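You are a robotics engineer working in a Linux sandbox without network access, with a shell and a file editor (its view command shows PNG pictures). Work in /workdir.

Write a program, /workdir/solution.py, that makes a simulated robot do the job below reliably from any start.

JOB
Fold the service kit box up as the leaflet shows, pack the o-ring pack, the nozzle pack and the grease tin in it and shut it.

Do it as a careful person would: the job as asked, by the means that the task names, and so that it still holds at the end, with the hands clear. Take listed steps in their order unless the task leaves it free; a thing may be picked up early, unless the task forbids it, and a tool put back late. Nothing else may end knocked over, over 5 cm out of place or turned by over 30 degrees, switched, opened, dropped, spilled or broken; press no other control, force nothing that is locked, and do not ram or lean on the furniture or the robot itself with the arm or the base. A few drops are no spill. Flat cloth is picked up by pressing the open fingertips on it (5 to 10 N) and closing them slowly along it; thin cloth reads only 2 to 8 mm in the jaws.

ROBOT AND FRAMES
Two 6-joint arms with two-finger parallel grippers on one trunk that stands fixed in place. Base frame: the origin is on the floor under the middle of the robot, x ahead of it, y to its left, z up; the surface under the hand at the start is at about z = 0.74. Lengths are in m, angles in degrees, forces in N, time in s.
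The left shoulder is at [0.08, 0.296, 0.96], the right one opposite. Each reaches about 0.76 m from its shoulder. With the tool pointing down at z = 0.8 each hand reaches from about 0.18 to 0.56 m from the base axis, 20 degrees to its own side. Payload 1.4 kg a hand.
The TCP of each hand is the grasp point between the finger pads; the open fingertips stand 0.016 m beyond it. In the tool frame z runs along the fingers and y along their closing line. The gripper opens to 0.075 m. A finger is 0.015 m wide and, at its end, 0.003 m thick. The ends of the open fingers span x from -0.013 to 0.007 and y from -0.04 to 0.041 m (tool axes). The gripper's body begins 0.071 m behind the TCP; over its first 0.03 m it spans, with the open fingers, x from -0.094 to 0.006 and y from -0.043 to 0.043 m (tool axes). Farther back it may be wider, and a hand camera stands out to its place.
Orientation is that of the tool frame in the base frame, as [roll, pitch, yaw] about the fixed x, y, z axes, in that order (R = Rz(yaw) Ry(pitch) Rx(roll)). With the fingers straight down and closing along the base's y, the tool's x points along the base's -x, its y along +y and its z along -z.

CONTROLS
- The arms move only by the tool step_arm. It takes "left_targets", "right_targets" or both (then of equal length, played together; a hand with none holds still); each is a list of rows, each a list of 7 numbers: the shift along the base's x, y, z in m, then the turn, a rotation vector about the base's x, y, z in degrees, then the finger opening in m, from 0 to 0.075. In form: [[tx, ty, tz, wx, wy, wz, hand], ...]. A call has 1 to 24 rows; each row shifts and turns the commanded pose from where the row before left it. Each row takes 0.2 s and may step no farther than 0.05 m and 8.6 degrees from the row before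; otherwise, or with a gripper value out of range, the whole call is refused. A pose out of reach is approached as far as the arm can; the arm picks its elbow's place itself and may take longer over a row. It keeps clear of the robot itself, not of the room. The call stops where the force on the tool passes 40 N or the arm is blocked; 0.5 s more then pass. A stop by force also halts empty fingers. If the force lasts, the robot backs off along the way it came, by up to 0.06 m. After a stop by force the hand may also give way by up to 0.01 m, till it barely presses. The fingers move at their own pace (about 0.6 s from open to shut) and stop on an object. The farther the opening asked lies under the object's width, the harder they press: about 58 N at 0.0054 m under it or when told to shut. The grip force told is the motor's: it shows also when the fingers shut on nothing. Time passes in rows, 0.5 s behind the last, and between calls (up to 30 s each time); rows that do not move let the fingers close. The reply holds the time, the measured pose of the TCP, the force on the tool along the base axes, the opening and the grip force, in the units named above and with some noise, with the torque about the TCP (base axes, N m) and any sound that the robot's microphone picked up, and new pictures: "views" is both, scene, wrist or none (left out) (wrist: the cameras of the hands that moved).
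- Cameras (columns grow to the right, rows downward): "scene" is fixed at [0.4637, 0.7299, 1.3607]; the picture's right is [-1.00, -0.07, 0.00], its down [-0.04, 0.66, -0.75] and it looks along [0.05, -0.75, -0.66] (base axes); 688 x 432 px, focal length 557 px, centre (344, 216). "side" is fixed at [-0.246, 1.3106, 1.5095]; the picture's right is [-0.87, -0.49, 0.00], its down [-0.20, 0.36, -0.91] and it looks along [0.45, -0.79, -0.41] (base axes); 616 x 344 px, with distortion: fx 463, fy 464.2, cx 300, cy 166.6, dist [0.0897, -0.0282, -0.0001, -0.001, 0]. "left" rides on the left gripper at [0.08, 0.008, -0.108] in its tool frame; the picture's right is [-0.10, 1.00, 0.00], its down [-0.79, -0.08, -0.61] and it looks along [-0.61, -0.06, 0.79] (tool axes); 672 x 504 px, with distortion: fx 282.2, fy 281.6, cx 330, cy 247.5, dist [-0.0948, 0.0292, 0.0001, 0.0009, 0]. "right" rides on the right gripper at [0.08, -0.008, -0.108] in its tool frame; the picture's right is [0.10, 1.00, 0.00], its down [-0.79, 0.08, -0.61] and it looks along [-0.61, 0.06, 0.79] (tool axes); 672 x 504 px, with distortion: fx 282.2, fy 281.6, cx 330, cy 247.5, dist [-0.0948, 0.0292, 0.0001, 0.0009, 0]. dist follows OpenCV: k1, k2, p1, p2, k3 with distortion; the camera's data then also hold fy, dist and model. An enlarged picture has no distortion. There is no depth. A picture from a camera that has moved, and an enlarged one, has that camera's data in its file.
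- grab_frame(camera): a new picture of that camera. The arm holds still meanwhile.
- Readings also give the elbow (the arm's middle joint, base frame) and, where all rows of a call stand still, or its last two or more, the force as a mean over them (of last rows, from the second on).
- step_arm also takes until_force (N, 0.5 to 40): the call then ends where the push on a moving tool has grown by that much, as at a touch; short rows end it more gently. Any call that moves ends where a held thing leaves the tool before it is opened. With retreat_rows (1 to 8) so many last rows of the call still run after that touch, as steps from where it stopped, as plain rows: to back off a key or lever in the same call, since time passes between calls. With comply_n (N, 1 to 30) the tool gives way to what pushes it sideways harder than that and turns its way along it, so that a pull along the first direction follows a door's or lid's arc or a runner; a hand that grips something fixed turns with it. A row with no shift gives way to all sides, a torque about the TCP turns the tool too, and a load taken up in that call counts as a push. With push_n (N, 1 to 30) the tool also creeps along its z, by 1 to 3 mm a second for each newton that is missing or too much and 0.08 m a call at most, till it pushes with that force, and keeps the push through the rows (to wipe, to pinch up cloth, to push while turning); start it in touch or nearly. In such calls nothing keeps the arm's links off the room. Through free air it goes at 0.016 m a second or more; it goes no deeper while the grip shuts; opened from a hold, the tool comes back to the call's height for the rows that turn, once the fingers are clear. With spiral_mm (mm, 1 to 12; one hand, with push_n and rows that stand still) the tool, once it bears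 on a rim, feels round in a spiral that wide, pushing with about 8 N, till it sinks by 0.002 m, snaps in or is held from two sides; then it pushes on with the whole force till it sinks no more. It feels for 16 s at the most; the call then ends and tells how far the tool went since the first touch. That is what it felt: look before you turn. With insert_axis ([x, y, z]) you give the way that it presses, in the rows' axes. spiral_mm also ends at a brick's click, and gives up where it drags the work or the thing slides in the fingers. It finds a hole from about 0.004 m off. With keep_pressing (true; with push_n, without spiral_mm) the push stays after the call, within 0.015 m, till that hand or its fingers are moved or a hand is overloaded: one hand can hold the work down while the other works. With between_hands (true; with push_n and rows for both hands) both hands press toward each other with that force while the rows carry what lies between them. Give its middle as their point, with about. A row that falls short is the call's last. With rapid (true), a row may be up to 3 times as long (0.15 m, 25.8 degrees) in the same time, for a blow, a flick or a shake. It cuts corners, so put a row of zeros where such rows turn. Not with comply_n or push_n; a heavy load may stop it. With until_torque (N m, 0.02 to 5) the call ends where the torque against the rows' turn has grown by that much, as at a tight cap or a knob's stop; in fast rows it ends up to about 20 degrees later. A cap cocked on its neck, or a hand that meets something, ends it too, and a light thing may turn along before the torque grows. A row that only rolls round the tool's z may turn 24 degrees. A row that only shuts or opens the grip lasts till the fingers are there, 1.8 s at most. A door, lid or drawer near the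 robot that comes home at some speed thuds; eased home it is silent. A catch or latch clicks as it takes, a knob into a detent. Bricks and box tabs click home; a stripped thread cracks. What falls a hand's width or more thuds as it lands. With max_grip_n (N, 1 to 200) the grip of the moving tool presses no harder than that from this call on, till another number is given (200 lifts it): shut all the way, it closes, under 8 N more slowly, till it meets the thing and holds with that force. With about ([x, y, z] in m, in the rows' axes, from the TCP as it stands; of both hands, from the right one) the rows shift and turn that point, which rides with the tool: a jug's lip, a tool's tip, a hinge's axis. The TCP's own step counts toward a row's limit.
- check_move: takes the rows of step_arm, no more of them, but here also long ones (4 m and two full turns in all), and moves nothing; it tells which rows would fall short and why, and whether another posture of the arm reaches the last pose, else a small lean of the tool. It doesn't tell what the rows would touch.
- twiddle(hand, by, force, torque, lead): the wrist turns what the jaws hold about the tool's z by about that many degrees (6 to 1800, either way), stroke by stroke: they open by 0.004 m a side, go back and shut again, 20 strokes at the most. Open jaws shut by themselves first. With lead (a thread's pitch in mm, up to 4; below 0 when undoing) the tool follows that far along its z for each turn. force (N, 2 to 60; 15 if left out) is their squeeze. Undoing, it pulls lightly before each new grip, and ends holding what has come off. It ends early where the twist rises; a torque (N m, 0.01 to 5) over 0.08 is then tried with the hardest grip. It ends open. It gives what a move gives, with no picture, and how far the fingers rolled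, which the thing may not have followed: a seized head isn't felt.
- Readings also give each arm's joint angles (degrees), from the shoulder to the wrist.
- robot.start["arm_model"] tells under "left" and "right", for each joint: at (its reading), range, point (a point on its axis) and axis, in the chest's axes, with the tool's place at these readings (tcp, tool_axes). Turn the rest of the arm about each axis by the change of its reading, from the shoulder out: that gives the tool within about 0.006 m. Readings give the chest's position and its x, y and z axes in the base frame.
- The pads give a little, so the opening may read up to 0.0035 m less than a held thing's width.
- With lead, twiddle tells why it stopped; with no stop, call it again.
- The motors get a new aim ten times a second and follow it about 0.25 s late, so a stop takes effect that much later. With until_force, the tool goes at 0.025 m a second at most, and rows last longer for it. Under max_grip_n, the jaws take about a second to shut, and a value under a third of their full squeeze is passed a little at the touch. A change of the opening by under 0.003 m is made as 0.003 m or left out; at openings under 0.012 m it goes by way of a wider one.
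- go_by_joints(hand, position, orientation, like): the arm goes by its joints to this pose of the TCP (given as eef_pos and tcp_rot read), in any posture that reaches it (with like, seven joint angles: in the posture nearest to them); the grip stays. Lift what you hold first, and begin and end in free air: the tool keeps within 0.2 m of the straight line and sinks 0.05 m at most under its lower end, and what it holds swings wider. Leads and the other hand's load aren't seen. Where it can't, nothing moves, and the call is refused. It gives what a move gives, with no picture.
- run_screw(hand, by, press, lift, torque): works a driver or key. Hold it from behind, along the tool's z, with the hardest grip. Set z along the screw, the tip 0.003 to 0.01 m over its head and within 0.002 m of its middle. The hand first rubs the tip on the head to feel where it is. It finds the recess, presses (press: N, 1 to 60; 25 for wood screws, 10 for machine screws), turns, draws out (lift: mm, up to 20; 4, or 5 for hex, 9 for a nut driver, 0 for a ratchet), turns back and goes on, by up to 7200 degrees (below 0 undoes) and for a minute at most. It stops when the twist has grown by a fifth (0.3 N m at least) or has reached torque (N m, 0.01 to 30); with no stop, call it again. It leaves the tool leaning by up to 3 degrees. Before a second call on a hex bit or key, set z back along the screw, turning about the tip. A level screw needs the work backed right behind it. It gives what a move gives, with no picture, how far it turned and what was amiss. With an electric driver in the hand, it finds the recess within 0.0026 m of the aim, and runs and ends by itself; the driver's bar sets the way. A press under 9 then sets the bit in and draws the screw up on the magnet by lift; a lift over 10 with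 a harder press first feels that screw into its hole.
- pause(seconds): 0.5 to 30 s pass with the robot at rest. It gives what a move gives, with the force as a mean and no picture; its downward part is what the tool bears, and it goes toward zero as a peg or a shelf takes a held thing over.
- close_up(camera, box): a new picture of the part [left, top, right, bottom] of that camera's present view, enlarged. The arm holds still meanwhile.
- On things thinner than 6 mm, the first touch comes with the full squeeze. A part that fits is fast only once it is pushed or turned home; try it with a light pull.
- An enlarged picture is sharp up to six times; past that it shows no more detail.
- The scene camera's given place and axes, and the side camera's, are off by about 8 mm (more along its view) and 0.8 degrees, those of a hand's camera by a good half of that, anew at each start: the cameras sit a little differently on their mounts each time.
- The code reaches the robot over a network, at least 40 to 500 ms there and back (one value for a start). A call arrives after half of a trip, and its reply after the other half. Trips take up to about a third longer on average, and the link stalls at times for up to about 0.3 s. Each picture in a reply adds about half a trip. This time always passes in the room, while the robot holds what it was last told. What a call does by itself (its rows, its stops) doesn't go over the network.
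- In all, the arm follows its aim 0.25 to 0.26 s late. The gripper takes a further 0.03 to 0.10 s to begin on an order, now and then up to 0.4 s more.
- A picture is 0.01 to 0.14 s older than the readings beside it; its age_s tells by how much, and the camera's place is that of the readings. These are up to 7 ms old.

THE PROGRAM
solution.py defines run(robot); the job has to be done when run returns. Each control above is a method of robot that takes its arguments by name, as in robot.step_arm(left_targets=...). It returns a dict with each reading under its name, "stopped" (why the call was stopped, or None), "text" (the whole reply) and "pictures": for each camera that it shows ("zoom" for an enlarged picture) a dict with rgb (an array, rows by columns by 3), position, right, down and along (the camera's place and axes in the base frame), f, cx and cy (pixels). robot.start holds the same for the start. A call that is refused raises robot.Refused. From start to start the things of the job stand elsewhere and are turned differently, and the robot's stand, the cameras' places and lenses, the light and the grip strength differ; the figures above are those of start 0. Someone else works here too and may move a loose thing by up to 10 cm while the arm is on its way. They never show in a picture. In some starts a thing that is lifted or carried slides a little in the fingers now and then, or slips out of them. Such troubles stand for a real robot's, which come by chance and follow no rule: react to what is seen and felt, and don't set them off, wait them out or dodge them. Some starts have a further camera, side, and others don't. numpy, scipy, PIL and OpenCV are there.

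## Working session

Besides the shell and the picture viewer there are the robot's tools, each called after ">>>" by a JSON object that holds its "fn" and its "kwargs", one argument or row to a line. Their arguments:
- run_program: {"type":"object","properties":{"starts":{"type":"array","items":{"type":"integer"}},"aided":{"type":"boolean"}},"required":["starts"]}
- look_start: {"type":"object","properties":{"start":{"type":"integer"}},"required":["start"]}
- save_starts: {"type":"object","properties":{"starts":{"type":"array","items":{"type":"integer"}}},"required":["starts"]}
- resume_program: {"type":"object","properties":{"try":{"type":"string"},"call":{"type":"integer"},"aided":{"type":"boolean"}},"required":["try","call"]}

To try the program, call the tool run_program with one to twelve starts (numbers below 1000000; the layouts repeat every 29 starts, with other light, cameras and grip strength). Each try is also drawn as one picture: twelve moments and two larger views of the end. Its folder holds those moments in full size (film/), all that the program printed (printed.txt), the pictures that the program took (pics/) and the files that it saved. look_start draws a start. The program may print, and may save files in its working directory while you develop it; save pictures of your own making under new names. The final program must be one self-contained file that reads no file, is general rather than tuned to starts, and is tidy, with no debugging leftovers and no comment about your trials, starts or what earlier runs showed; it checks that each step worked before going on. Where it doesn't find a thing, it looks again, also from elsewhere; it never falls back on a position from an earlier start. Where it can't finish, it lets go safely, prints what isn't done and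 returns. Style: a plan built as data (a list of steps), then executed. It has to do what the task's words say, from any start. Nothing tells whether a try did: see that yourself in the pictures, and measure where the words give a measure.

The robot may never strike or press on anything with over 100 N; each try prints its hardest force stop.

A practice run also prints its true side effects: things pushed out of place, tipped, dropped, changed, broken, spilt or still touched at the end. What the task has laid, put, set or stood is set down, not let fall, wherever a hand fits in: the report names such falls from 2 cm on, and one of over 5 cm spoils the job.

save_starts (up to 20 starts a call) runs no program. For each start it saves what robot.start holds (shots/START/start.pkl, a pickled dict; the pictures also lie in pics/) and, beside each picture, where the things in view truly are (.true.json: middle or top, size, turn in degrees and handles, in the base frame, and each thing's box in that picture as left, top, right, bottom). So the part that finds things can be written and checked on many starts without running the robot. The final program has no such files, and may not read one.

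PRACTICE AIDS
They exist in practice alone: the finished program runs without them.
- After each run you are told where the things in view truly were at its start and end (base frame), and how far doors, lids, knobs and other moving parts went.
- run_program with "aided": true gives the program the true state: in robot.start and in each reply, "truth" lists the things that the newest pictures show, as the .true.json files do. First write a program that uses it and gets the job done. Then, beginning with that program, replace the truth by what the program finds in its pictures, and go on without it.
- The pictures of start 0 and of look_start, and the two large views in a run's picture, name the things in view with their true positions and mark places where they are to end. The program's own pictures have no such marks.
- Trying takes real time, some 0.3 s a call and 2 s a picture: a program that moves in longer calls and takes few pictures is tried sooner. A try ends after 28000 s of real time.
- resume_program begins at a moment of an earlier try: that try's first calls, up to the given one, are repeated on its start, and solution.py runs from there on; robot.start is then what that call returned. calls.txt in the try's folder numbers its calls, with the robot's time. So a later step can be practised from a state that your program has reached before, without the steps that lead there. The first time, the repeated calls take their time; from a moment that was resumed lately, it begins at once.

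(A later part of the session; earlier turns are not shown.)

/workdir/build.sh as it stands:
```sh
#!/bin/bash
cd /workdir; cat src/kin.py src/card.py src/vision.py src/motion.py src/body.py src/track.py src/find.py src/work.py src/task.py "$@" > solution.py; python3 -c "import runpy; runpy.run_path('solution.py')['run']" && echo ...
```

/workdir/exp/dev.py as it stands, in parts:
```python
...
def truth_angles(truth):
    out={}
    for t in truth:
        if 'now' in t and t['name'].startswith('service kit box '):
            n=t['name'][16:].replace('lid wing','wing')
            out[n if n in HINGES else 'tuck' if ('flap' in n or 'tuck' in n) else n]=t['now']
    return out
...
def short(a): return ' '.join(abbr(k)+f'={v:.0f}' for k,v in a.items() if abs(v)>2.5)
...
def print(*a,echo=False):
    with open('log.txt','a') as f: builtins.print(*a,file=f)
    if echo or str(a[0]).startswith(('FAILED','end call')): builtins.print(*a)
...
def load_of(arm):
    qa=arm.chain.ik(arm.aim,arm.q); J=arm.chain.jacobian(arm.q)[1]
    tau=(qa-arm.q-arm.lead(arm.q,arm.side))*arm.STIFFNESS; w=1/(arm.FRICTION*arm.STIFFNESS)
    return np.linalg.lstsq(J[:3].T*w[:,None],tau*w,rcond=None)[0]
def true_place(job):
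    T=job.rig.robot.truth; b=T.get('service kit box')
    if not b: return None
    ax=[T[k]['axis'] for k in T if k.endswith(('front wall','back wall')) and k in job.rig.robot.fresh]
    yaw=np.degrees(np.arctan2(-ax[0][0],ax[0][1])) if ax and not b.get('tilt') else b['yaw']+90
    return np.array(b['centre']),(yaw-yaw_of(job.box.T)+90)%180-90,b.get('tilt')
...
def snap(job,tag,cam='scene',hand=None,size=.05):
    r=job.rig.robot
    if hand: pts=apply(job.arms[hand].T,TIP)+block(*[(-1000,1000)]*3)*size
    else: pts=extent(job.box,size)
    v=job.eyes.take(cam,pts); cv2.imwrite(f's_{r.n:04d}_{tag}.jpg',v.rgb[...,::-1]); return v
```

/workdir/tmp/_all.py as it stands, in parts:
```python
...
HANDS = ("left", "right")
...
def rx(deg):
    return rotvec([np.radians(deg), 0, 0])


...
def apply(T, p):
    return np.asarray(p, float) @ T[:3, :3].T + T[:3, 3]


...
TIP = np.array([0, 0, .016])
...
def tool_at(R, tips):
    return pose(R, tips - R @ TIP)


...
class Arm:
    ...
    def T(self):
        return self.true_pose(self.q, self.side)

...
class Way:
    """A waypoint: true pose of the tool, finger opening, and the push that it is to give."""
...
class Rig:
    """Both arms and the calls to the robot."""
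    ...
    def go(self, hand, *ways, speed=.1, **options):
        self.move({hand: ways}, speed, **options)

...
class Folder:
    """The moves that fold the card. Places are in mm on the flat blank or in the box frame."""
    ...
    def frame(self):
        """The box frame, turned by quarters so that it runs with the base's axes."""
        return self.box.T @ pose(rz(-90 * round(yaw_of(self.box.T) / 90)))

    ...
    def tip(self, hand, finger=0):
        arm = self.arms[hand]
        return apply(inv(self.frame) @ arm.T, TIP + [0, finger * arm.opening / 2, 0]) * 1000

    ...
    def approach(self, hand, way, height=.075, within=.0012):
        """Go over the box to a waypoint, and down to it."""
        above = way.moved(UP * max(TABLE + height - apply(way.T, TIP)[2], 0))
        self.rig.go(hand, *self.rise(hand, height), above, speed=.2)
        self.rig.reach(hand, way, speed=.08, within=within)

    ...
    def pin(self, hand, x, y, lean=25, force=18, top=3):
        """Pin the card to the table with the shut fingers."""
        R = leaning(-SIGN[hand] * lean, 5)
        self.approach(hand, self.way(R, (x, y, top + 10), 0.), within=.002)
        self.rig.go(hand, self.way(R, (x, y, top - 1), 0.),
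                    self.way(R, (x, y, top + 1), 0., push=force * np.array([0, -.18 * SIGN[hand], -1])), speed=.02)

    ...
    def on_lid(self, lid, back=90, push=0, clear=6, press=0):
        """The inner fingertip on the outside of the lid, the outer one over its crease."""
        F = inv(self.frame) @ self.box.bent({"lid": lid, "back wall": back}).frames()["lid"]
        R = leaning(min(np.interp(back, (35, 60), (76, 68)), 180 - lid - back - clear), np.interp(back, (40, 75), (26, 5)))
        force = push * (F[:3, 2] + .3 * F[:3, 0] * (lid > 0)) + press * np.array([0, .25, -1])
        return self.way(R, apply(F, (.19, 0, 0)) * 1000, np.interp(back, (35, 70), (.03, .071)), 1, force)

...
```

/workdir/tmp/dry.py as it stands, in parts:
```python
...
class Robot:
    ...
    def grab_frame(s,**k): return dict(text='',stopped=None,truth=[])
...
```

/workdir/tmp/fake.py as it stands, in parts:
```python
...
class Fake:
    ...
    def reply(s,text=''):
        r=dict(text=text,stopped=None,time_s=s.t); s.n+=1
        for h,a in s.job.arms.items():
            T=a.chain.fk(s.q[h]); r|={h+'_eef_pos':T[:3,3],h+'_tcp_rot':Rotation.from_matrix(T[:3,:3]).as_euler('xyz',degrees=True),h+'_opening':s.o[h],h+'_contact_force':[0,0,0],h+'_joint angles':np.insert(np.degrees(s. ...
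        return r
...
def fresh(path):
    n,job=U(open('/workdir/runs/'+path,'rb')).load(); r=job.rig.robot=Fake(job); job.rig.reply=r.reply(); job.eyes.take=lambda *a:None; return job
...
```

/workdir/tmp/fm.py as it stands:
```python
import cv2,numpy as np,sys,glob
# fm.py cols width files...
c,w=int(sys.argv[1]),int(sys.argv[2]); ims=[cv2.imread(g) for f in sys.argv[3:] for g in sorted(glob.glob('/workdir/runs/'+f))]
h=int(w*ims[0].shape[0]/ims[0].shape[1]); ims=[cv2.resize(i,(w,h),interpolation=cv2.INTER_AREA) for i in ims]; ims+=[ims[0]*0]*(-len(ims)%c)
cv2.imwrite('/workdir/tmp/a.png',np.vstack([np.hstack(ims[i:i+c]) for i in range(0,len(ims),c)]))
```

```bash
cd /workdir; cat src/find.py exp/dev.py exp/x8.py; cat tmp/ll.sh
```

```text
# ---------------------------------------------------------------- looking

BOARD = block((-150, 145), (-450, 450), (780, 830))
PARK = {hand: tool_at(leaning(-16 * s, 10), np.array([.28, .24 * s, .955])) for hand, s in SIGN.items()}
TABLE_TOP = block(np.arange(340, 640, 15), np.arange(-400, 250, 15), TABLE * 1000)
CAMERAS = ("scene", *HANDS)


def ramp(x, zero, one):
    return np.clip((x - zero) / (one - zero), 0, 1)


# Colours are judged by the logarithms of red, green and blue over those of the table.

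def dark_blue(r, g, b):
    return ramp(b - 1.15 * r, .55, .75)


def yellow(r, g, b):
    return ramp(g - b, .1, .45)


def red(r, g, b):
    return ramp(r - g, .15, .45)


class Thing:
    """A thing to pack: its size, its colour, its place in the box, and where it was last seen."""

    def __init__(self, name, size, colour, berth):
        self.name, self.size, self.colour, self.berth = name, np.divide(size, 1000), colour, berth
        self.round = size[0] == size[1]
        self.T = None
        self.aside = np.zeros(3)
        self.packed = False

    def outside(self, points):
        """How far points, given in the thing's own frame, lie outside its outline."""
        if self.round:
            return np.linalg.norm(points[..., :2], axis=-1) - self.size[0] / 2
        return (np.abs(points[..., :2]) - self.size[:2] / 2).max(-1)

    def corners(self, margin=0):
        x, y, z = self.size * 1000
        return apply(self.T, block((-x / 2 - margin, x / 2 + margin), (-y / 2 - margin, y / 2 + margin), (0, z)))

    def find(self, views, centre, reach):
        """Look for the thing within reach of a point, standing at its level. Tells whether it is there."""
        tints = []
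        for view in views:
            letter = int(.003 * view.f[0] / np.linalg.norm(centre - view.T[:3, 3])) * 2 + 1
            tint = cv2.morphologyEx(self.colour(*view.tints).astype(np.float32), cv2.MORPH_CLOSE, np.ones((letter, letter)))
            tints.append(np.where(view.hidden, np.nan, tint))
        yaws = np.arange(0, 1 if self.round else 180, 10)
        for cell in (.003, .001):
            n, m = int(reach / cell), int(.06 / cell)
            grid = np.arange(-n - m, n + m + 1) * cell
            maps = np.array([np.minimum(*[view.from_above(tint, centre[0] + grid, centre[1] + grid, centre[2] + z)
                                          for z in (0, self.size[2])]) for view, tint in zip(views, tints)])
            seen = np.nansum(maps, 0) / np.maximum(np.isfinite(maps).sum(0), 1)
            around = np.stack(np.broadcast_arrays(grid[n:-n, None], grid[None, n:-n], 0), -1)
            matches = []
            for yaw in yaws:
                d = self.outside(around @ rz(yaw)) / cell
                inside = np.clip(.5 - d, 0, 1)
                ring = np.clip(.5 + .008 / cell - d, 0, 1) - inside
                matches.append(cv2.filter2D(seen, -1, inside / inside.sum() - 1.6 * ring / ring.sum())[m:-m, m:-m])
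            a, i, j = np.unravel_index(np.argmax(matches), np.shape(matches))
            centre, reach, yaw = centre + np.array([i - n, j - n, 0]) * cell, .006, yaws[a]
            yaws = yaws if self.round else yaw + np.arange(-9, 10, 1.5)
        self.match = np.max(matches)
        if self.match > .42:
            self.T = pose(rz(yaw), centre)
        return self.match > .42


class Eyes:
    """The scene camera and the hands' cameras, with what their given poses are off by."""

    def __init__(self, rig):
        self.rig = rig
        self.whole = {camera: View(rig.robot.start["pictures"][camera]) for camera in CAMERAS}
        self.corrections = dict.fromkeys(CAMERAS, np.eye(4))
        self.table = {}

    def given_pose(self, camera):
        return self.rig.arms[camera].camera if camera in HANDS else self.whole[camera].told

    def pose_of(self, camera):
        """The corrections of a hand's camera hold for its parking pose."""
        away = camera in HANDS and np.linalg.norm(difference(self.rig.arms[camera].T, PARK[camera])) > .04
        return self.given_pose(camera) if away else self.corrections[camera] @ self.given_pose(camera)

    def take(self, camera, points=None):
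        """A new picture, enlarged to these points, with the robot masked."""
        if points is None:
            picture = self.rig.robot.grab_frame(camera=camera)["pictures"][camera]
        else:
            whole = self.whole[camera]
            u = np.clip(whole.project(points, self.pose_of(camera)), 0, whole.size)
            half = whole.size / 2 * np.clip((np.ptp(u, axis=0) / whole.size).max(), 1 / 6, 1)
            middle = np.clip((u.min(0) + u.max(0)) / 2, half, whole.size - half)
            part = np.r_[middle - half, middle + half].round().astype(int).tolist()
            picture = self.rig.robot.close_up(camera=camera, box=part)["pictures"]["zoom"]
        view = View(picture)
        if camera in HANDS:
            arm = self.rig.arms[camera]
            arm.q = arm.chain.ik(view.told @ inv(arm.told_mount), arm.q)
        view.T = self.pose_of(camera)
        parts = [BOARD, *[part for arm in self.rig.arms.values() for part in arm_parts(arm)]]
        view.hidden = silhouette(view, parts, int(view.f[0] * (.025 if camera in HANDS else .012)))
        view.tints = self.tints(camera, view)
        return view

    def tints(self, camera, view):
        light = np.log(cv2.GaussianBlur(view.rgb.astype(np.float32), (0, 0), .8) + 8)
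        u = view.project(TABLE_TOP)
        x, y = u[view.shows(u)].astype(int).T
        brown = light[y, x][light[y, x, 0] - light[y, x, 2] > .4]
        if len(brown) > 30 or camera not in self.table:
            self.table[camera] = np.median(brown if len(brown) else light.reshape(-1, 3), 0)
        return np.moveaxis(light - self.table[camera], -1, 0)

    def aligned(self, camera, box, slack):
        """A new picture with its camera fitted to the flat blank, or None if it shows too little of that."""
        view = self.take(camera, None if camera in HANDS else extent(box, slack + .02))
        given, turn = view.T, .06 if camera in HANDS else .015
        for tilt in ((0, 0), (1, 0), (-1, 0), (0, 1), (0, -1)):
            view.T = shifted(given, turn * np.r_[0, 0, 0, tilt, 0])
            if slack > .02:
                view.T = box.T @ inv(search_card([view], box, slack, 12).T) @ view.T
            fit_card([view], box, np.zeros(6), {}, [[.015] * 3 + [turn] * 3], [.016, .012, .008, .005, .003, .002, .0012])
            hits = agreement([view], box)
            if share(hits) > .75 and hits.sum() > 70:
                return view

    def register(self, box):
        """Make all cameras agree on the flat blank, the hands being parked."""
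        for camera in CAMERAS:
            view = self.aligned(camera, box, .05)
            if view:
                self.corrections[camera] = view.T @ inv(self.given_pose(camera))


def outline_points(box):
    return np.vstack([apply(F, np.c_[PANELS[name][3], np.zeros(len(PANELS[name][3]))] / 1000)
                      for name, F in box.frames().items()])


def extent(box, margin):
    """Points that bound the card, with a margin round it."""
    return (outline_points(box)[:, None] + block((-1000, 1000), (-1000, 1000), (0, 1000)) * margin).reshape(-1, 3)


def follow_card(views, box, before, creases):
    """The card as the views show it, with the edge points that they bear out.

    box is what is expected, before the angles that were last seen, and creases the ranges of
    those that were worked on since, from the floor outward.
    """
    place, cameras = [.01, .01, 0, 0, 0, .05], [[.0006] * 3 + [.002] * 3] * len(views)
    starts = [view.T for view in views]
    steady, loose = ~edges_carried_by(creases), dict.fromkeys(HINGES, 3)

    def fit(box, bends, radii, among=True):
        for view, T in zip(views, starts):
            view.T = T
        box = fit_card(views, box, place, bends, cameras, radii, among)
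        box.hits = agreement(views, box, among)
        return box

    def scanned(box, branch, alone):
        for k, crease in enumerate(branch):
            later = branch[k + 1:] if alone and crease != "wall top" else []
            low, high = creases[crease]
            box = scan_crease(views, box, crease, np.arange(low, high + 1, 3), ~edges_carried_by(later))
        return box

    def best(boxes):
        """The first is what is expected; another has to be clearly better."""
        return max(boxes, key=lambda box: 2 * box.hits.sum() - len(box.hits) + 30 * (box is boxes[0]))

    def refined(box):
        return fit(box, loose | dict.fromkeys(creases, 8), [.004, .003, .002, .0015])

    placed = [fit(box, loose, [.008, .005, .003, .002], steady)]
    for reach, turn in ((.04, 10), (.14, 40), (.22, 100)):
        if share(best(placed).hits) < .75:
            placed.append(fit(search_card(views, box, reach, turn, steady), loose, [.008, .005, .003, .002], steady))
    box = refined(best(placed).bent({crease: box.angles[crease] for crease in creases}))
    for root in dict.fromkeys(carried_by(crease)[-1] for crease in creases):
        branch = [crease for crease in creases if root in carried_by(crease)]
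        unchanged = box.bent({crease: before[crease] for crease in branch})
        sprung = box.bent({crease: .65 * box.angles[crease] for crease in branch})
        box = best([box, *map(refined, (scanned(box, branch, True), scanned(unchanged, branch, True), scanned(sprung, branch, False)))])
    return refined(box)

import pickle, os, time, traceback
np.set_printoptions(precision=1,suppress=True,linewidth=200)
def truth_angles(truth):
    out={}
    for t in truth:
        if 'now' in t and t['name'].startswith('service kit box '):
            n=t['name'][16:].replace('lid wing','wing')
            out[n if n in HINGES else 'tuck' if ('flap' in n or 'tuck' in n) else n]=t['now']
    return out
def truth_box(truth):
    T={t['name']:t for t in truth}; A=[];B=[]
    ref={'':(0,0),' left front ear':(-94.3,109),' right front ear':(-94.3,-109),' left side':(0,109.2),' right side':(0,-109.2),' inner wall':(-143.1,0),' front wall':(-91.9,0),' wall top':(-117.7,0),' back wall':(91.9,0),' left back ear':(91.1,109),' right back ear':(91.1,-109),' lid':(178.3,0),' left lid wing':(181.1,98.8),' right lid wing':(181.1,-98.8)}
    for k,p in ref.items():
        if 'service kit box'+k in T: A.append(complex(*p)/1000); B.append(complex(*T['service kit box'+k]['centre'][:2]))
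    A,B=np.array(A),np.array(B); r=((B-B.mean())*np.conj(A-A.mean())).sum(); r/=abs(r); c=B.mean()-r*A.mean()
    return pose(rz(np.degrees(np.angle(r))),[c.real,c.imag,.74])
def overlay(view,box,name=None):
    im=np.ascontiguousarray(view.rgb[...,::-1]); k,P,u,n=visible_edges(view,box); ok=agreement([view],box)
    im[view.hidden>0]=im[view.hidden>0]//2+np.uint8([60,0,0])
    for p,o in zip(u,ok): cv2.circle(im,(int(p[0]*16),int(p[1]*16)),16,(0,200,0) if o else (0,0,255),-1,cv2.LINE_AA,4)
    if name: cv2.imwrite(name,im)
    return im
def abbr(k): return ''.join(w[0] for w in k.split()).upper()
def short(a): return ' '.join(abbr(k)+f'={v:.0f}' for k,v in a.items() if abs(v)>2.5)
COST={}
import builtins
def print(*a,echo=False):
    with open('log.txt','a') as f: builtins.print(*a,file=f)
    if echo or str(a[0]).startswith(('FAILED','end call')): builtins.print(*a)
class Count:
    def __init__(s,robot,n=0): s.robot=robot; s.n=n; s.start=robot.start; s.Refused=robot.Refused; s.truth={}; s.fresh={}; s.t=0; s.note(robot.start)
    def note(s,r):
        s.t=r.get('time_s',s.t)
        if r.get('truth') and r.get('pictures'):
            s.truth|={t['name']:t for t in r['truth']}; s.fresh|={t['name']:t for t in r['truth']}
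    def __getattr__(s,k):
        f=getattr(s.robot,k)
        def g(**kw):
            s.n+=1; t=time.time(); r=f(**kw); s.note(r); c=COST.setdefault(k,[0,0]); c[0]+=1; c[1]+=time.time()-t
            extra=[l[:200] for l in r['text'].split('\n') if not l.startswith(('time','left_','right_','chest','left joints','right joints')) and 'times; it has' not in l and l.strip() and l!='taken' and not l.startswith('stops so far')]
            if extra: print('  call',s.n,extra)
            return r
        return g
def register_module():
    import sys,types
    m=types.ModuleType(__name__); m.__dict__.update(globals()); sys.modules[__name__]=m
def lean_view(v):
    v=copy.copy(v); v.rgb=cv2.imencode('.png',v.rgb)[1]; v.hidden=cv2.imencode('.png',v.hidden)[1]; v.white=None; v.tints=None; return v
def full_view(v,table=None):
    v=copy.copy(v); v.rgb=cv2.imdecode(v.rgb,1); v.hidden=cv2.imdecode(v.hidden,0); v.white=whiteness(v.rgb); return v
def save(name,job):
    register_module(); r=job.rig.robot; job.rig.robot=None; rep=job.rig.reply; job.rig.reply=None
    for t in job.tips.values():
        for v,_,_ in t: v.tints=v.white=v.rgb=v.hidden=None
    pickle.dump((r.n,job),open(f'ck_{name}.pkl','wb')); job.rig.robot=r; job.rig.reply=rep
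class U(pickle.Unpickler):
    def find_class(s,m,n): return globals()[n] if n in globals() and not m.startswith(('numpy','scipy','builtins')) else super().find_class(m,n)
def load(path,robot):
    n,job=U(open('/workdir/runs/'+path,'rb')).load(); job.rig.robot=Count(robot,n); job.rig.reply=robot.start
    if not hasattr(job,'latched'):
        job.latched=('wall top','inner wall') if job.locked() else (); job.trust=1.
        for t in job.things: t.packed=t.T is not None and job.locked() and np.linalg.norm(t.T[:3,3]-job.box.T[:3,3])<.07
    return job
def resumed(robot):
    """(checkpoint path, step) whose call time matches the start"""
    import glob
    found=[]
    for d in sorted(glob.glob('/workdir/runs/0[6-9]*')+glob.glob('/workdir/runs/1*'))[::-1]:
        if not os.path.exists(d+'/calls.txt'): continue
        for l in open(d+'/calls.txt'):
            w=l.split()
            if len(w)>2 and w[0].isdigit() and abs(float(w[1])-robot.start['time_s'])<3:
                for p in glob.glob(d+'/ck_*.pkl'):
                    n,job=U(open(p,'rb')).load()
                    if n==int(w[0]) and max(np.abs(a.chain.fk(a.q)[:3,3]-robot.start[h+'_eef_pos']).max() for h,a in job.arms.items())<.0006: found.append((p[14:],int(p.split('_')[-1][:-4])))
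        if found: return min(found,key=lambda f:f[1])
def load_of(arm):
    qa=arm.chain.ik(arm.aim,arm.q); J=arm.chain.jacobian(arm.q)[1]
    tau=(qa-arm.q-arm.lead(arm.q,arm.side))*arm.STIFFNESS; w=1/(arm.FRICTION*arm.STIFFNESS)
    return np.linalg.lstsq(J[:3].T*w[:,None],tau*w,rcond=None)[0]
def true_place(job):
    T=job.rig.robot.truth; b=T.get('service kit box')
    if not b: return None
    ax=[T[k]['axis'] for k in T if k.endswith(('front wall','back wall')) and k in job.rig.robot.fresh]
    yaw=np.degrees(np.arctan2(-ax[0][0],ax[0][1])) if ax and not b.get('tilt') else b['yaw']+90
    return np.array(b['centre']),(yaw-yaw_of(job.box.T)+90)%180-90,b.get('tilt')
def report(job,tag):
    r=job.rig.robot; b=job.box
    out=f'{tag} t{r.t:.0f} trust{share(getattr(b,"hits",np.zeros(0))):.2f} box{b.T[:2,3]*1000} {yaw_of(b.T):.1f} {short(b.angles)}'
    p=true_place(job)
    if p:
        ta=truth_angles(r.fresh.values())
        out+=f' || off{(p[0]-b.T[:3,3])[:2]*1000} {p[1]:.1f}'+(f' tilt{p[2]}' if p[2] else '')+' true: '+' '.join(f'{abbr(k)}={v:.0f}' for k,v in ta.items() if abs(v-b.angles[k])>2.5)
        for t in job.things:
            if t.T is not None and t.name in r.fresh:
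                c=r.fresh[t.name]; e=(np.array(c['centre'])-t.T[:3,3])[:2]*1000-(p[0]-b.T[:3,3])[:2]*1000; y=0 if t.round else (c['yaw']-yaw_of(t.T)+90)%180-90
                if np.abs(e).max()>3.5 or abs(y)>4 or c.get('tilt'): out+=f' !{t.name[:3]}{e} {y:.0f} m{t.match:.2f} tilt{c.get("tilt")}'
    print(out)
def say(job,tag,h=None,finger=0,cam='scene'):
    r=job.rig.robot; r.fresh={}; r.grab_frame(camera=cam); out='    '+tag
    if h:
        a=job.arms[h]; out+=f' {job.tip(h,finger)} F{job.frame[:3,:3].T@load_of(a)} o{a.opening*1000:.1f}'
    p=true_place(job); print(out,short(truth_angles(r.fresh.values())),f'box{(p[0]-job.box.T[:3,3])*1000} {p[1]:.0f} t{p[2]}' if p else '')
_follow=follow_card; _look=Job.look; _survey=Job.survey; _find=Thing.find
LOOKS=[]
def follow_card(views,box,before,creases):
    global VIEWS
    LOOKS.append(([lean_view(v) for v in views],copy.deepcopy(box),dict(before),dict(creases))); VIEWS=views; return _follow(views,box,before,creases)
def look(job,creases={}):
    r=job.rig.robot; r.fresh={}; LOOKS.clear(); t=time.process_time()
    try: _look(job,creases); views=VIEWS
    finally:
        register_module(); pickle.dump((LOOKS[:],list(r.fresh.values()),job.things,job.eyes.table),open(f'look_{r.n:04d}.pkl','wb'))
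    cv2.imwrite(f'look_{r.n:04d}.jpg',np.hstack([cv2.resize(overlay(v,job.box),(600,int(600*v.size[1]/v.size[0])))[:376] for v in views]))
    report(job,f'  look{r.n}{"x"+str(len(LOOKS)) if len(LOOKS)>1 else ""} cpu{time.process_time()-t:.1f}'); return views
def survey(job,*a):
    try: _survey(job,*a)
    finally: print('  survey',[len(v) for v in job.looks.values()],[len(v) for v in job.tips.values()],getattr(job,'misfits',np.zeros(0))*1000)
    report(job,'  surveyed')
def find(t,views,centre,reach):
    ok=_find(t,views,centre,reach)
    if len(views)==1 or reach>.2: print(f'    {t.name} m{t.match:.2f}',t.T[:3,3]*1000 if ok else None,f'{yaw_of(t.T):.0f}' if ok else '')
    return ok
_hold=Job.check_hold
def check_hold(job,hand):
    t=job.held[hand]; r=job.rig.robot; r.fresh={}; r.grab_frame(camera=hand); c=r.fresh.get(t.name); a=job.arms[hand]; p=true_place(job)
    if c: print(f'    held {t.name[:3]} o{a.opening*1000:.1f} at',(np.array(c['centre'])-apply(a.T,TIP)-(p[0]-job.box.T[:3,3] if p else 0))*1000,f'yaw{(c["yaw"]-yaw_of(a.T)+90)%180-90:.0f} tilt{c.get("tilt")}')
    _hold(job,hand)
Job.check_hold=check_hold; Job.look=look; Job.survey=survey; Thing.find=find
_first=first_to_do
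def first_to_do(step):
    s=_first(step)
    if s is not step and not any(n is s or not n.done() for n in s.needs): print('  >',s.name)
    return s
UNTIL=None
def run(robot):
    t0=time.time()
    if robot.start['time_s']>1: path,first=resumed(robot); job=load(path,robot); print('resumed',path,echo=True)
    else: job=Job(Count(robot)); first=0
    steps=plan(job)
    for k,step in list(enumerate(steps))[first:UNTIL]:
        save(k,job)
        if not step.done(): print(f'[{k}] {step.name} call {job.rig.robot.n} real{time.time()-t0:.0f}')
        try: carry_out(job,step)
        except job.rig.troubles as e: print('FAILED',step.name,e); break
    else: save(k+1,job); print('end call',job.rig.robot.n,f'real{time.time()-t0:.0f}')
    job.withdraw(); print('cost',{k:(n,round(t)) for k,(n,t) in COST.items()})
def snap(job,tag,cam='scene',hand=None,size=.05):
    r=job.rig.robot
    if hand: pts=apply(job.arms[hand].T,TIP)+block(*[(-1000,1000)]*3)*size
    else: pts=extent(job.box,size)
    v=job.eyes.take(cam,pts); cv2.imwrite(f's_{r.n:04d}_{tag}.jpg',v.rgb[...,::-1]); return v
UNTIL=None
_mv=Rig.move; ON=[None]
def mv(rig,paths,*a,**k):
    _mv(rig,paths,*a,**k)
    job=ON[0]
    if job:
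        r=rig.robot; r.fresh={}; r.grab_frame(camera='scene'); p=true_place(job); ta=truth_angles(r.fresh.values())
        print(r.n,' '.join(f'{h[0]}{job.tip(h,h=="right").round()}F{(job.frame[:3,:3].T@load_of(job.arms[h])).round()}' for h in paths),short({k:v for k,v in ta.items() if k in('lid','tuck','back wall')}),f'b{((p[0]-job.box.T[:3,3])*1000).round()} {p[1]:.0f} t{p[2]}' if p else '')
Rig.move=mv
_shut=Folder.shut
def shut(job):
    ON[0]=job
    try: _shut(job)
    finally: ON[0]=None
    raise SystemExit
Folder.shut=shut
_run=run
def run(robot):
    try: _run(robot)
    except SystemExit: pass
#!/bin/bash
r=$(ls -d /workdir/runs/* | tail -1); [ -n "$1" ] && r=/workdir/runs/$1
sed 's/[LR][FB]E=[0-9]* *//g; s/[LR]S=[0-9]* *//g; s/ !.*//; s/ cpu[0-9.]*//; s/   */ /g; s/ t0$//' $r/log.txt | grep -v '^cost\|^resumed' | cut -c1-${2:-200}
```

```bash
cd /workdir; sed -n 205,262p src/task.py; tmp/ll.sh 079_start10 | head -80
```

```text
                break
        grasp = self.grasp_for(hand, thing)
        if grasp is None:
            return self.draw_near(hand, thing)
        self.rig.go(hand, grasp.moved(.025 * UP))
        self.rig.reach(hand, grasp, speed=.06, within=.002)
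        self.rig.grip(hand, 0., max_grip_n=25)
        self.held[hand] = thing
        self.check_hold(hand)
        thing.T = self.arms[hand].T @ inv(grasp.T) @ thing.T
        return hand

    def headroom(self, hand):
        """The height for the fingertips to cross the box at."""
        return max(outline_points(self.box)[:, 2].max() - TABLE + .02, .065) if hand == "right" else .075

    def check_hold(self, hand):
        thing = self.held[hand]
        if abs(self.arms[hand].opening - thing.size[1] + .001) > .005:
            raise Trouble(f"the {thing.name} is not held properly")

    def put(self, hand, target, height):
        """Carry the held thing to a pose and set it down there."""
        thing, arm = self.held[hand], self.arms[hand]
        hold = inv(thing.T) @ arm.T
        askew = yaw_of(hold @ pose(DOWN))
        there = Way(target @ pose(rz(-askew if thing.round else 180 * round(askew / 180))) @ hold, 0.)
        self.approach(hand, there.moved(min(height - .005, .058) * UP), height, .003)
        self.check_hold(hand)
        self.rig.go(hand, there.moved(.015 * UP), speed=.06)
        self.rig.reach(hand, there, speed=.04, within=.0015)
        thing.T = target
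        self.release(hand)

    def release(self, hand):
        self.rig.grip(hand, min(self.held.pop(hand).size[1] + .009, OPEN), max_grip_n=200)

    def set_aside(self, areas):
        """Move the first thing that lies in any of these areas to a free spot."""
        thing = self.in_the_way(areas)[0]
        hand = self.pick(thing)
        if hand:
            spots = block(np.arange(385, 540, 10), np.arange(185, 256, 10) if hand == "left" else np.arange(-335, -200, 10), 740)
            spots = spots[np.linalg.norm((spots - self.arms[hand].shoulder)[:, :2], axis=1) < .468]
            outline = thing.corners() @ thing.T[:3, :3] - thing.T[:3, 3] @ thing.T[:3, :3]
            spot = max(spots, key=lambda p: 3 * min(room(outline + p, [*areas, *self.others(thing)]), .02)
                       + min(room(outline + p, WORK_AREA), .015) - .02 * p[0] - .1 * abs(p[1]))
            self.put(hand, pose(None, spot), .035)
            thing.aside = spot

    def in_the_way(self, areas):
        """The things in these areas, except those for which there is no better spot."""
        return [thing for thing in self.things if not thing.packed and room(thing.corners(), areas) < .004
                and np.linalg.norm(thing.T[:3, 3] - thing.aside) > .015]

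    def withdraw(self):
        """Set down what is held, let go of the card, and park."""
        with suppress(*self.rig.troubles):
[22] shut the box call 745 real0
747 l[ 4. 69. 74.]F[ 1. -2. -0.] T=59 BW=29 b[ -6. -10. 1.] -2
749 l[ 2. 68. 58.]F[ 0. -2. -1.] T=59 BW=29 b[ -6. -10. 1.] -2
751 l[ 4. 68. 58.]F[ 0. -2. -1.] T=59 BW=29 b[ -6. -10. 1.] -2
753 l[ 4. 68. 59.]F[ 0. -2. -1.] T=59 BW=29 b[ -6. -10. 1.] -2
755 l[ 4. 68. 59.]F[ 0. -2. -1.] T=59 BW=29 b[ -6. -10. 1.] -2
757 l[ 4. 68. 59.]F[ 0. -2. -1.] T=59 BW=29 b[ -6. -10. 1.] -2
759 l[-1. 71. 45.]F[ 1. -5. -14.] T=59 BW=29 b[ -6. -11. 1.] -2
761 r[ -24. -244. 130.]F[ 1. 1. -0.] T=59 b[ -6. -11. 1.] -2
763 r[ -26. -242. 56.]F[ 0. 0. -1.] T=59 b[ -6. -11. 1.] -2
765 r[ -0. -176. 53.]F[-0. -1. 2.] T=59 BW=31 b[ -6. -11. 1.] -2
767 r[ -4. -70. 123.]F[ 0. 1. -0.] L=6 BW=79 T=59 b[-6. 5. 1.] -4
769 r[ -1. -40. 127.]F[-1. 0. -1.] L=9 BW=90 T=59 b[-6. 6. 1.] -5
771 r[ 1. -43. 119.]F[-0. 1. -1.] L=8 BW=90 T=59 b[-6. 6. 1.] -5
773 r[ 4. -20. 116.]F[-0. 2. -3.] L=20 BW=91 T=59 b[-7. 8. 7.] -5 t5
775 r[ 1. -23. 105.]F[-0. 1. -1.] L=26 BW=91 T=59 b[-9. 9. 1.] -6
777 r[ -0. -12. 98.]F[-0. 1. -1.] L=36 BW=91 T=59 b[-9. 9. 1.] -6
779 r[ 1. -2. 90.]F[-0. 1. -2.] L=48 BW=91 T=59 b[-9. 10. 1.] -6
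781 r[ 1. -2. 90.]F[-0. 1. -2.] L=48 BW=91 T=59 b[-9. 10. 1.] -6
783 r[ 2. -3. 90.]F[-0. 1. -2.] L=48 BW=90 T=59 b[-9. 10. 1.] -6
785 r[ -9. -10. 58.]F[-1. -1. -4.] BW=90 T=59 L=76 b[-11. 7. 1.] -6
787 l[ 5. 86. 54.]F[ 0. -5. -2.] T=62 BW=87 L=83 b[-11. 7. 1.] -6
789 l[ 6. 82. 53.]F[ 2. -12. -8.] T=61 BW=86 L=84 b[-11. 5. 1.] -7
791 l[ 9. 77. 53.]F[ 1. -14. -8.] T=61 BW=87 L=83 b[-9. 0. 1.] -9
793 l[10. 77. 53.]F[ 1. -14. -8.] T=61 BW=87 L=83 b[-9. 0. 1.] -9
795 l[10. 74. 53.]F[ 1. -18. -10.] T=60 BW=87 L=84 b[-9. -2. 1.] -9
797 l[11. 74. 53.]F[ 1. -17. -10.] T=60 BW=87 L=84 b[-9. -3. 1.] -9
799 l[11. 74. 52.]F[ 1. -17. -10.] T=60 BW=87 L=84 b[-9. -3. 1.] -9
801 l[14. 68. 52.]F[ 0. -18. -10.] T=63 BW=90 L=81 b[-7. -9. 1.] -11
803 l[14. 67. 52.]F[ 0. -18. -9.] T=63 BW=90 L=81 b[-8. -9. 1.] -11
805 l[14. 67. 52.]F[ -0. -18. -9.] T=63 BW=90 L=81 b[ -8. -10. 1.] -11
807 l[ 6. 50. 76.]F[-1. -2. 0.] r[ -8. -10. 57.]F[-1. 2. -9.] T=54 BW=90 L=77 b[-7. 3. 1.] -13
809 l[ 5. 50. 76.]F[-1. -2. 0.] T=54 BW=90 L=77 b[-7. 3. 1.] -13
811 l[ 1. 51. 77.]F[-1. -1. 0.] T=54 BW=90 L=76 b[-7. 3. 1.] -13
813 l[-1. 53. 76.]F[-1. -1. 0.] T=54 BW=90 L=76 b[-7. 3. 1.] -13
815 l[ 3. 51. 67.]F[-0. -1. 1.] r[-8. -1. 51.]F[-0. 0. -6.] BW=91 T=38 L=85 b[-7. 12. 1.] -12
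817 l[ 2. 51. 67.]F[-0. -1. 1.] BW=91 T=38 L=85 b[-7. 12. 1.] -12
819 l[ 2. 52. 68.]F[-1. -0. 1.] BW=91 T=38 L=85 b[-7. 12. 1.] -12
821 l[-0. 53. 67.]F[-1. 0. 1.] BW=91 T=38 L=85 b[-7. 12. 1.] -12
823 l[ 1. 51. 59.]F[-0. -1. 1.] r[-3. 3. 55.]F[ -1. 2. -10.] BW=90 T=44 L=84 b[-7. 12. 1.] -12
825 l[ 1. 51. 59.]F[-0. -2. 1.] BW=90 T=44 L=84 b[-7. 12. 1.] -12
827 l[ 2. 52. 61.]F[-0. -1. 0.] BW=90 T=49 L=83 b[-7. 12. 1.] -12
829 l[ 2. 52. 61.]F[-0. 0. -0.] BW=90 T=49 L=83 b[-7. 12. 1.] -12
831 l[ 2. 51. 61.]F[ 0. -4. -2.] r[-1. 9. 51.]F[-0. 1. -8.] BW=91 L=85 T=35 b[-6. 17. 1.] -12
833 l[ 2. 51. 61.]F[ 0. -4. -2.] BW=91 L=85 T=35 b[-6. 18. 1.] -12
835 l[ 2. 52. 61.]F[ 0. -3. -4.] BW=91 L=85 T=35 b[-6. 18. 1.] -12
837 l[ 2. 53. 60.]F[ 0. -3. -4.] BW=91 L=85 T=35 b[-6. 18. 1.] -12
839 r[ 1. 23. 51.]F[ -0. 0. -11.] L=86 BW=91 T=34 b[-4. 31. 1.] -12
841 l[ 9. 91. 68.]F[-0. -2. 1.] T=32 BW=91 L=86 b[-4. 31. 1.] -12
843 r[ 1. 24. 52.]F[ 0. 0. -10.] T=31 BW=91 L=86 b[-4. 32. 1.] -12
845 r[ 2. 27. 72.]F[ 0. -0. 0.] T=48 L=80 BW=90 b[-4. 32. 1.] -12
```

View /workdir/start0/pics/000_scene.png

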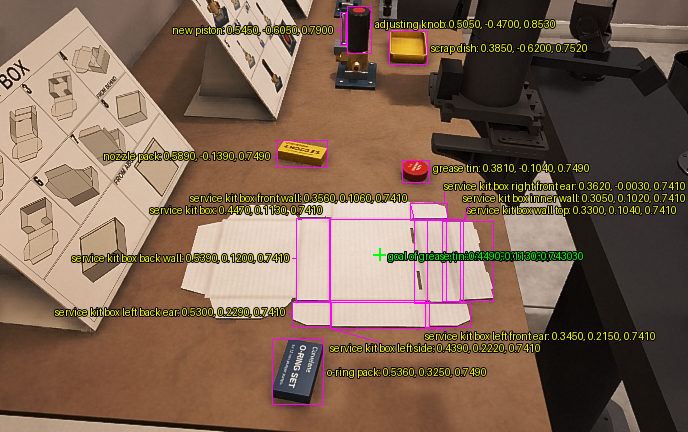

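```bash
cd /workdir; tmp/ll.sh 078_start10 | grep look | cut -c1-200; cat > exp/x8.py <<'EOF'
UNTIL=None
_mv=Rig.move; ON=[None]
def line(job):
    r=job.rig.robot; r.fresh={}; r.grab_frame(camera='scene'); p=true_place(job); ta=truth_angles(r.fresh.values())
    print(r.n,' '.join(f'{h[0]}{job.tip(h,h=="right").round()}F{(job.frame[:3,:3].T@load_of(job.arms[h])).round()}' for h in HANDS),short({k:v for k,v in ta.items() if k in('lid','tuck','back wall')}),f'b{((p[0]-job.box.T[:3,3])*1000).round()} {p[1]:.0f} t{p[2]}' if p else '')
def mv(rig,paths,*a,**k):
    _mv(rig,paths,*a,**k)
    if ON[0]: line(ON[0])
Rig.move=mv
_shut=Folder.shut
def shut(job):
    ON[0]=job
    try: _shut(job)
    finally: ON[0]=None
    raise SystemExit
Folder.shut=shut
_run=run
def run(robot):
    try: _run(robot)
    except SystemExit: pass
EOF
cat > exp/x9.py <<'EOF'
def shut(job):
    self=job
    self.pin("left", 0, 66, 50, 15, 48)
    line(job); print(np.degrees(job.arms['left'].q), job.arms['left'].aim_known, job.rig.reply['left_contact_force'])
    snap(job,'pin','scene','left',.04); snap(job,'pinl','left','left',.04); snap(job,'pinr','right','left',.04)
    lid, back = self.box.angles["lid"], self.box.angles["back wall"]
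    start = self.on_lid(lid, back - 5)
    behind = tool_at(rx(-35) @ start.T[:3, :3], apply(start.T, TIP) - .055 * start.T[:3, 2] - (0, .022, 0))
    self.approach("right", Way(behind, start.opening), .12, .004)
    self.rig.go("right", start, self.on_lid(lid, back))
    for b in np.linspace(back, 90, 8)[1:]:
        self.rig.go("right", self.on_lid(lid, b, 1.7), speed=.08); line(job)
        if b>60: snap(job,'up','scene',None,.03)
    snap(job,'pin','scene','left',.04); snap(job,'pinl','left','left',.04)
    raise SystemExit
Folder.shut=shut
EOF
./build.sh exp/dev.py exp/x8.py exp/x9.py
```

```text
 look569 t1126 trust0.91 box[402. 143.8] -89.4 FW=90 WT=85 IW=93 BW=29 LW=87 || off[ -3. -10.8] -1.7 true:
 look600 t1190 trust0.88 box[401.3 140.4] -89.5 FW=89 WT=85 IW=93 BW=30 LW=88 RW=88 || off[ -3.3 -11.4] -1.7 true:
 look617 t1215 trust0.88 box[382.6 115.1] -89.6 FW=89 WT=86 IW=93 BW=30 LW=88 RW=88 || off[ -4.6 -11.1] -2.1 true:
 look649 t1267 trust0.86 box[378.9 114.1] -91.1 FW=89 WT=86 IW=93 BW=29 T=59 LW=88 RW=88 || off[ -3.9 -10.1] -1.8 true:
 look666 t1292 trust0.87 box[362.1 30.1] -89.6 FW=89 WT=85 IW=93 BW=29 T=59 LW=87 RW=88 || off[ -6.1 -10.1] -1.6 true: WT=89
 look697 t1329 trust0.87 box[362.5 37.5] -88.8 FW=90 WT=85 IW=92 BW=29 T=59 LW=87 RW=88 || off[-6.5 -9.5] -1.7 true: WT=89
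 look726 t1368 trust0.84 box[363.1 37.8] -88.9 FW=89 WT=85 IW=93 BW=29 T=59 LW=88 RW=88 || off[-7.1 -9.8] -1.7 true: WT=89
 look745 t1397 trust0.85 box[362.1 37.6] -88.9 FW=89 WT=85 IW=93 BW=29 T=59 LW=87 RW=88 || off[-6.1 -9.6] -1.7 true: WT=89
Trouble while trying to look: the pictures do not show the box clearly
Trouble while trying to look: the pictures do not show the box clearly
built
```

>>> {"fn": "resume_program", "kwargs": {
  "try": "078_start10",
  "call": 745,
  "aided": true
}}

```text
start 10: the program ran to its end; ended at 1428 s after 34 calls; force stops 0; side effects: kit mailer front is still touched; kit mailer roll is still touched; kit mailer lid is still touched; picture: runs/080_start10/film.png
truly, at the start (base frame, m): service kit box middle [0.311, 0.046, 0.741], turned -85.0 degrees; o-ring pack middle [0.32, 0.302, 0.749], turned 101.0 degrees; service kit box inside top [0.313, 0.046, 0.743], turned -85.0 degrees; nozzle pack middle [0.584, -0.092, 0.749], turned -125.0 degrees; grease tin middle [0.448, -0.156, 0.749], turned -160.0 degrees; adjusting knob middle [0.405, -0.47, 0.853], turned -90.0 degrees; service kit box left back ear middle [0.392, 0.163, 0.741], turned to 0.0 degrees (shut 90.0, open 0.0); service kit box left side middle [0.301, 0.155, 0.741], turned to 0.0 degrees (shut 90.0, open 0.0); service kit box left lid wing middle [0.483, 0.161, 0.741], turned to 0.0 degrees (shut 90.0, open 0.0); service kit box left front ear middle [0.207, 0.146, 0.741], turned to -0.0 degrees (shut 90.0, open 0.0); service kit box back wall middle [0.403, 0.054, 0.741], turned to -0.0 degrees (shut 90.0, open 0.0); scrap dish middle [0.285, -0.62, 0.752], turned -90.0 degrees; service kit box lid middle [0.489, 0.062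, 0.741], turned to -0.0 degrees (shut 90.0, open 0.0); new piston middle [0.445, -0.605, 0.79], turned -90.0 degrees; service kit box front wall middle [0.22, 0.037, 0.741], turned to -0.0 degrees (shut 90.0, open 0.0); service kit box wall top middle [0.194, 0.035, 0.741], turned to -0.0 degrees (shut 90.0, open 0.0)
truly, at the end (base frame, m): service kit box middle [0.356, 0.027, 0.742], turned 179.0 degrees; o-ring pack middle [0.387, 0.049, 0.752], turned 179.0 degrees; service kit box inside top [0.356, 0.026, 0.743], turned 179.0 degrees; nozzle pack middle [0.381, -0.003, 0.753], turned 179.0 degrees; grease tin middle [0.31, 0.025, 0.752], turned -159.0 degrees; service kit box wall top middle [0.357, 0.093, 0.787], turned to 88.5 degrees (shut 90.0, open 0.0); service kit box lid middle [0.356, -0.041, 0.851], turned to 6.6 degrees (shut 90.0, open 0.0); service kit box front wall middle [0.357, 0.097, 0.764], turned to 89.4 degrees (shut 90.0, open 0.0); service kit box inner wall middle [0.357, 0.089, 0.765], turned to 90.5 degrees (shut 90.0, open 0.0); service kit box right front ear middle [0.299, 0.094, 0.764], turned to 89.6 degrees (shut 90.0, open 0.0); service kit box back wall middle [0.356, -0.043, 0.765], turned to 86.5 degrees (shut 90.0, open 0.0); service kit box right lid wing middle [0.273, -0.023, 0.853], turned to 88.3 degrees (shut 90.0, open 0.0); service kit box right back ear middle [0.294, -0.038, 0.765], turned to 89.3 degrees (shut 90.0, open 0.0); service kit box lid flap middle [0.356, -0.021, 0.923], turned to 59.3 degrees (shut 90.0, open 0.0); service kit box left lid wing middle [0.439, -0.025, 0.853], turned to 87.5 degrees (shut 90.0, open 0.0); service kit box left back ear middle [0.417, -0.039, 0.765], turned to 89.3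 degrees (shut 90.0, open 0.0)
truly, parts that move: service kit box left back ear turns from 90 (shut) to 0 (open) degrees: 0 at the start, 0 to 89.3 on the way, 89.3 at the end; service kit box left side turns from 90 (shut) to 0 (open) degrees: 0 at the start, 0 to 89.1 on the way, 89.1 at the end; service kit box left lid wing turns from 90 (shut) to 0 (open) degrees: 0 at the start, 0 to 87.5 on the way, 87.5 at the end; service kit box left front ear turns from 90 (shut) to 0 (open) degrees: -0 at the start, -0 to 89.6 on the way, 89.6 at the end; service kit box back wall turns from 90 (shut) to 0 (open) degrees: -0 at the start, -0 to 86.5 on the way, 86.5 at the end; service kit box lid turns from 90 (shut) to 0 (open) degrees: -0 at the start, -1.3 to 6.6 on the way, 6.6 at the end; service kit box front wall turns from 90 (shut) to 0 (open) degrees: -0 at the start, -0 to 89.4 on the way, 89.4 at the end; service kit box wall top turns from 90 (shut) to 0 (open) degrees: -0 at the start, -0 to 88.6 on the way, 88.5 at the end
resumed 079_start10/ck_22.pkl
```

```bash
cd /workdir; tmp/ll.sh; ls runs/080_start10; cd tmp; python3 fm.py 3 600 '080_start10/s_*'
```

```text
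[22] shut the box call 745 real0
753 l[-2. 71. 44.]F[ 0. -5. -14.] r[ -81. -277. 219.]F[-0. 0. -0.] T=59 BW=29 b[ -6. -11. 1.] -2
[ 11.3 33.3 126.5 1. 42.9 22.5] True [3.7, 0.6, 9.6]
761 l[-4. 71. 44.]F[ 1. -5. -15.] r[ -3. -164. 75.]F[-1. -1. 1.] T=59 BW=40 b[ -6. -11. 1.] -2
763 l[-4. 71. 44.]F[ 1. -5. -15.] r[ 4. -151. 97.]F[-2. -3. -1.] L=3 T=59 BW=50 b[ -6. -11. 1.] -2
765 l[-4. 71. 44.]F[ 1. -5. -15.] r[ 3. -137. 107.]F[-2. -3. -1.] L=4 T=59 BW=57 b[ -6. -11. 2.] -2
767 l[-4. 71. 44.]F[ 1. -5. -15.] r[ 3. -122. 115.]F[-2. -2. -0.] L=5 T=59 BW=64 b[ -6. -11. 2.] -2
770 l[-4. 71. 44.]F[ 1. -5. -15.] r[ 4. -104. 122.]F[-2. -1. -0.] L=6 BW=71 T=59 b[ -6. -11. 2.] -2
773 l[-4. 71. 44.]F[ 1. -5. -15.] r[ -1. -87. 124.]F[ 1. 0. -0.] L=6 BW=78 T=59 b[ -6. -11. 2.] -2
776 l[-5. 71. 44.]F[ 1. -5. -15.] r[ -3. -70. 125.]F[ 1. 1. -0.] L=7 BW=86 T=59 b[ -6. -11. 2.] -2
calls.txt
ck_22.pkl
film
film.png
log.txt
pics
printed.txt
s_0754_pin.jpg
s_0755_pinl.jpg
s_0756_pinr.jpg
s_0768_up.jpg
s_0771_up.jpg
s_0774_up.jpg
s_0777_up.jpg
s_0778_pin.jpg
s_0779_pinl.jpg
solution.py
```

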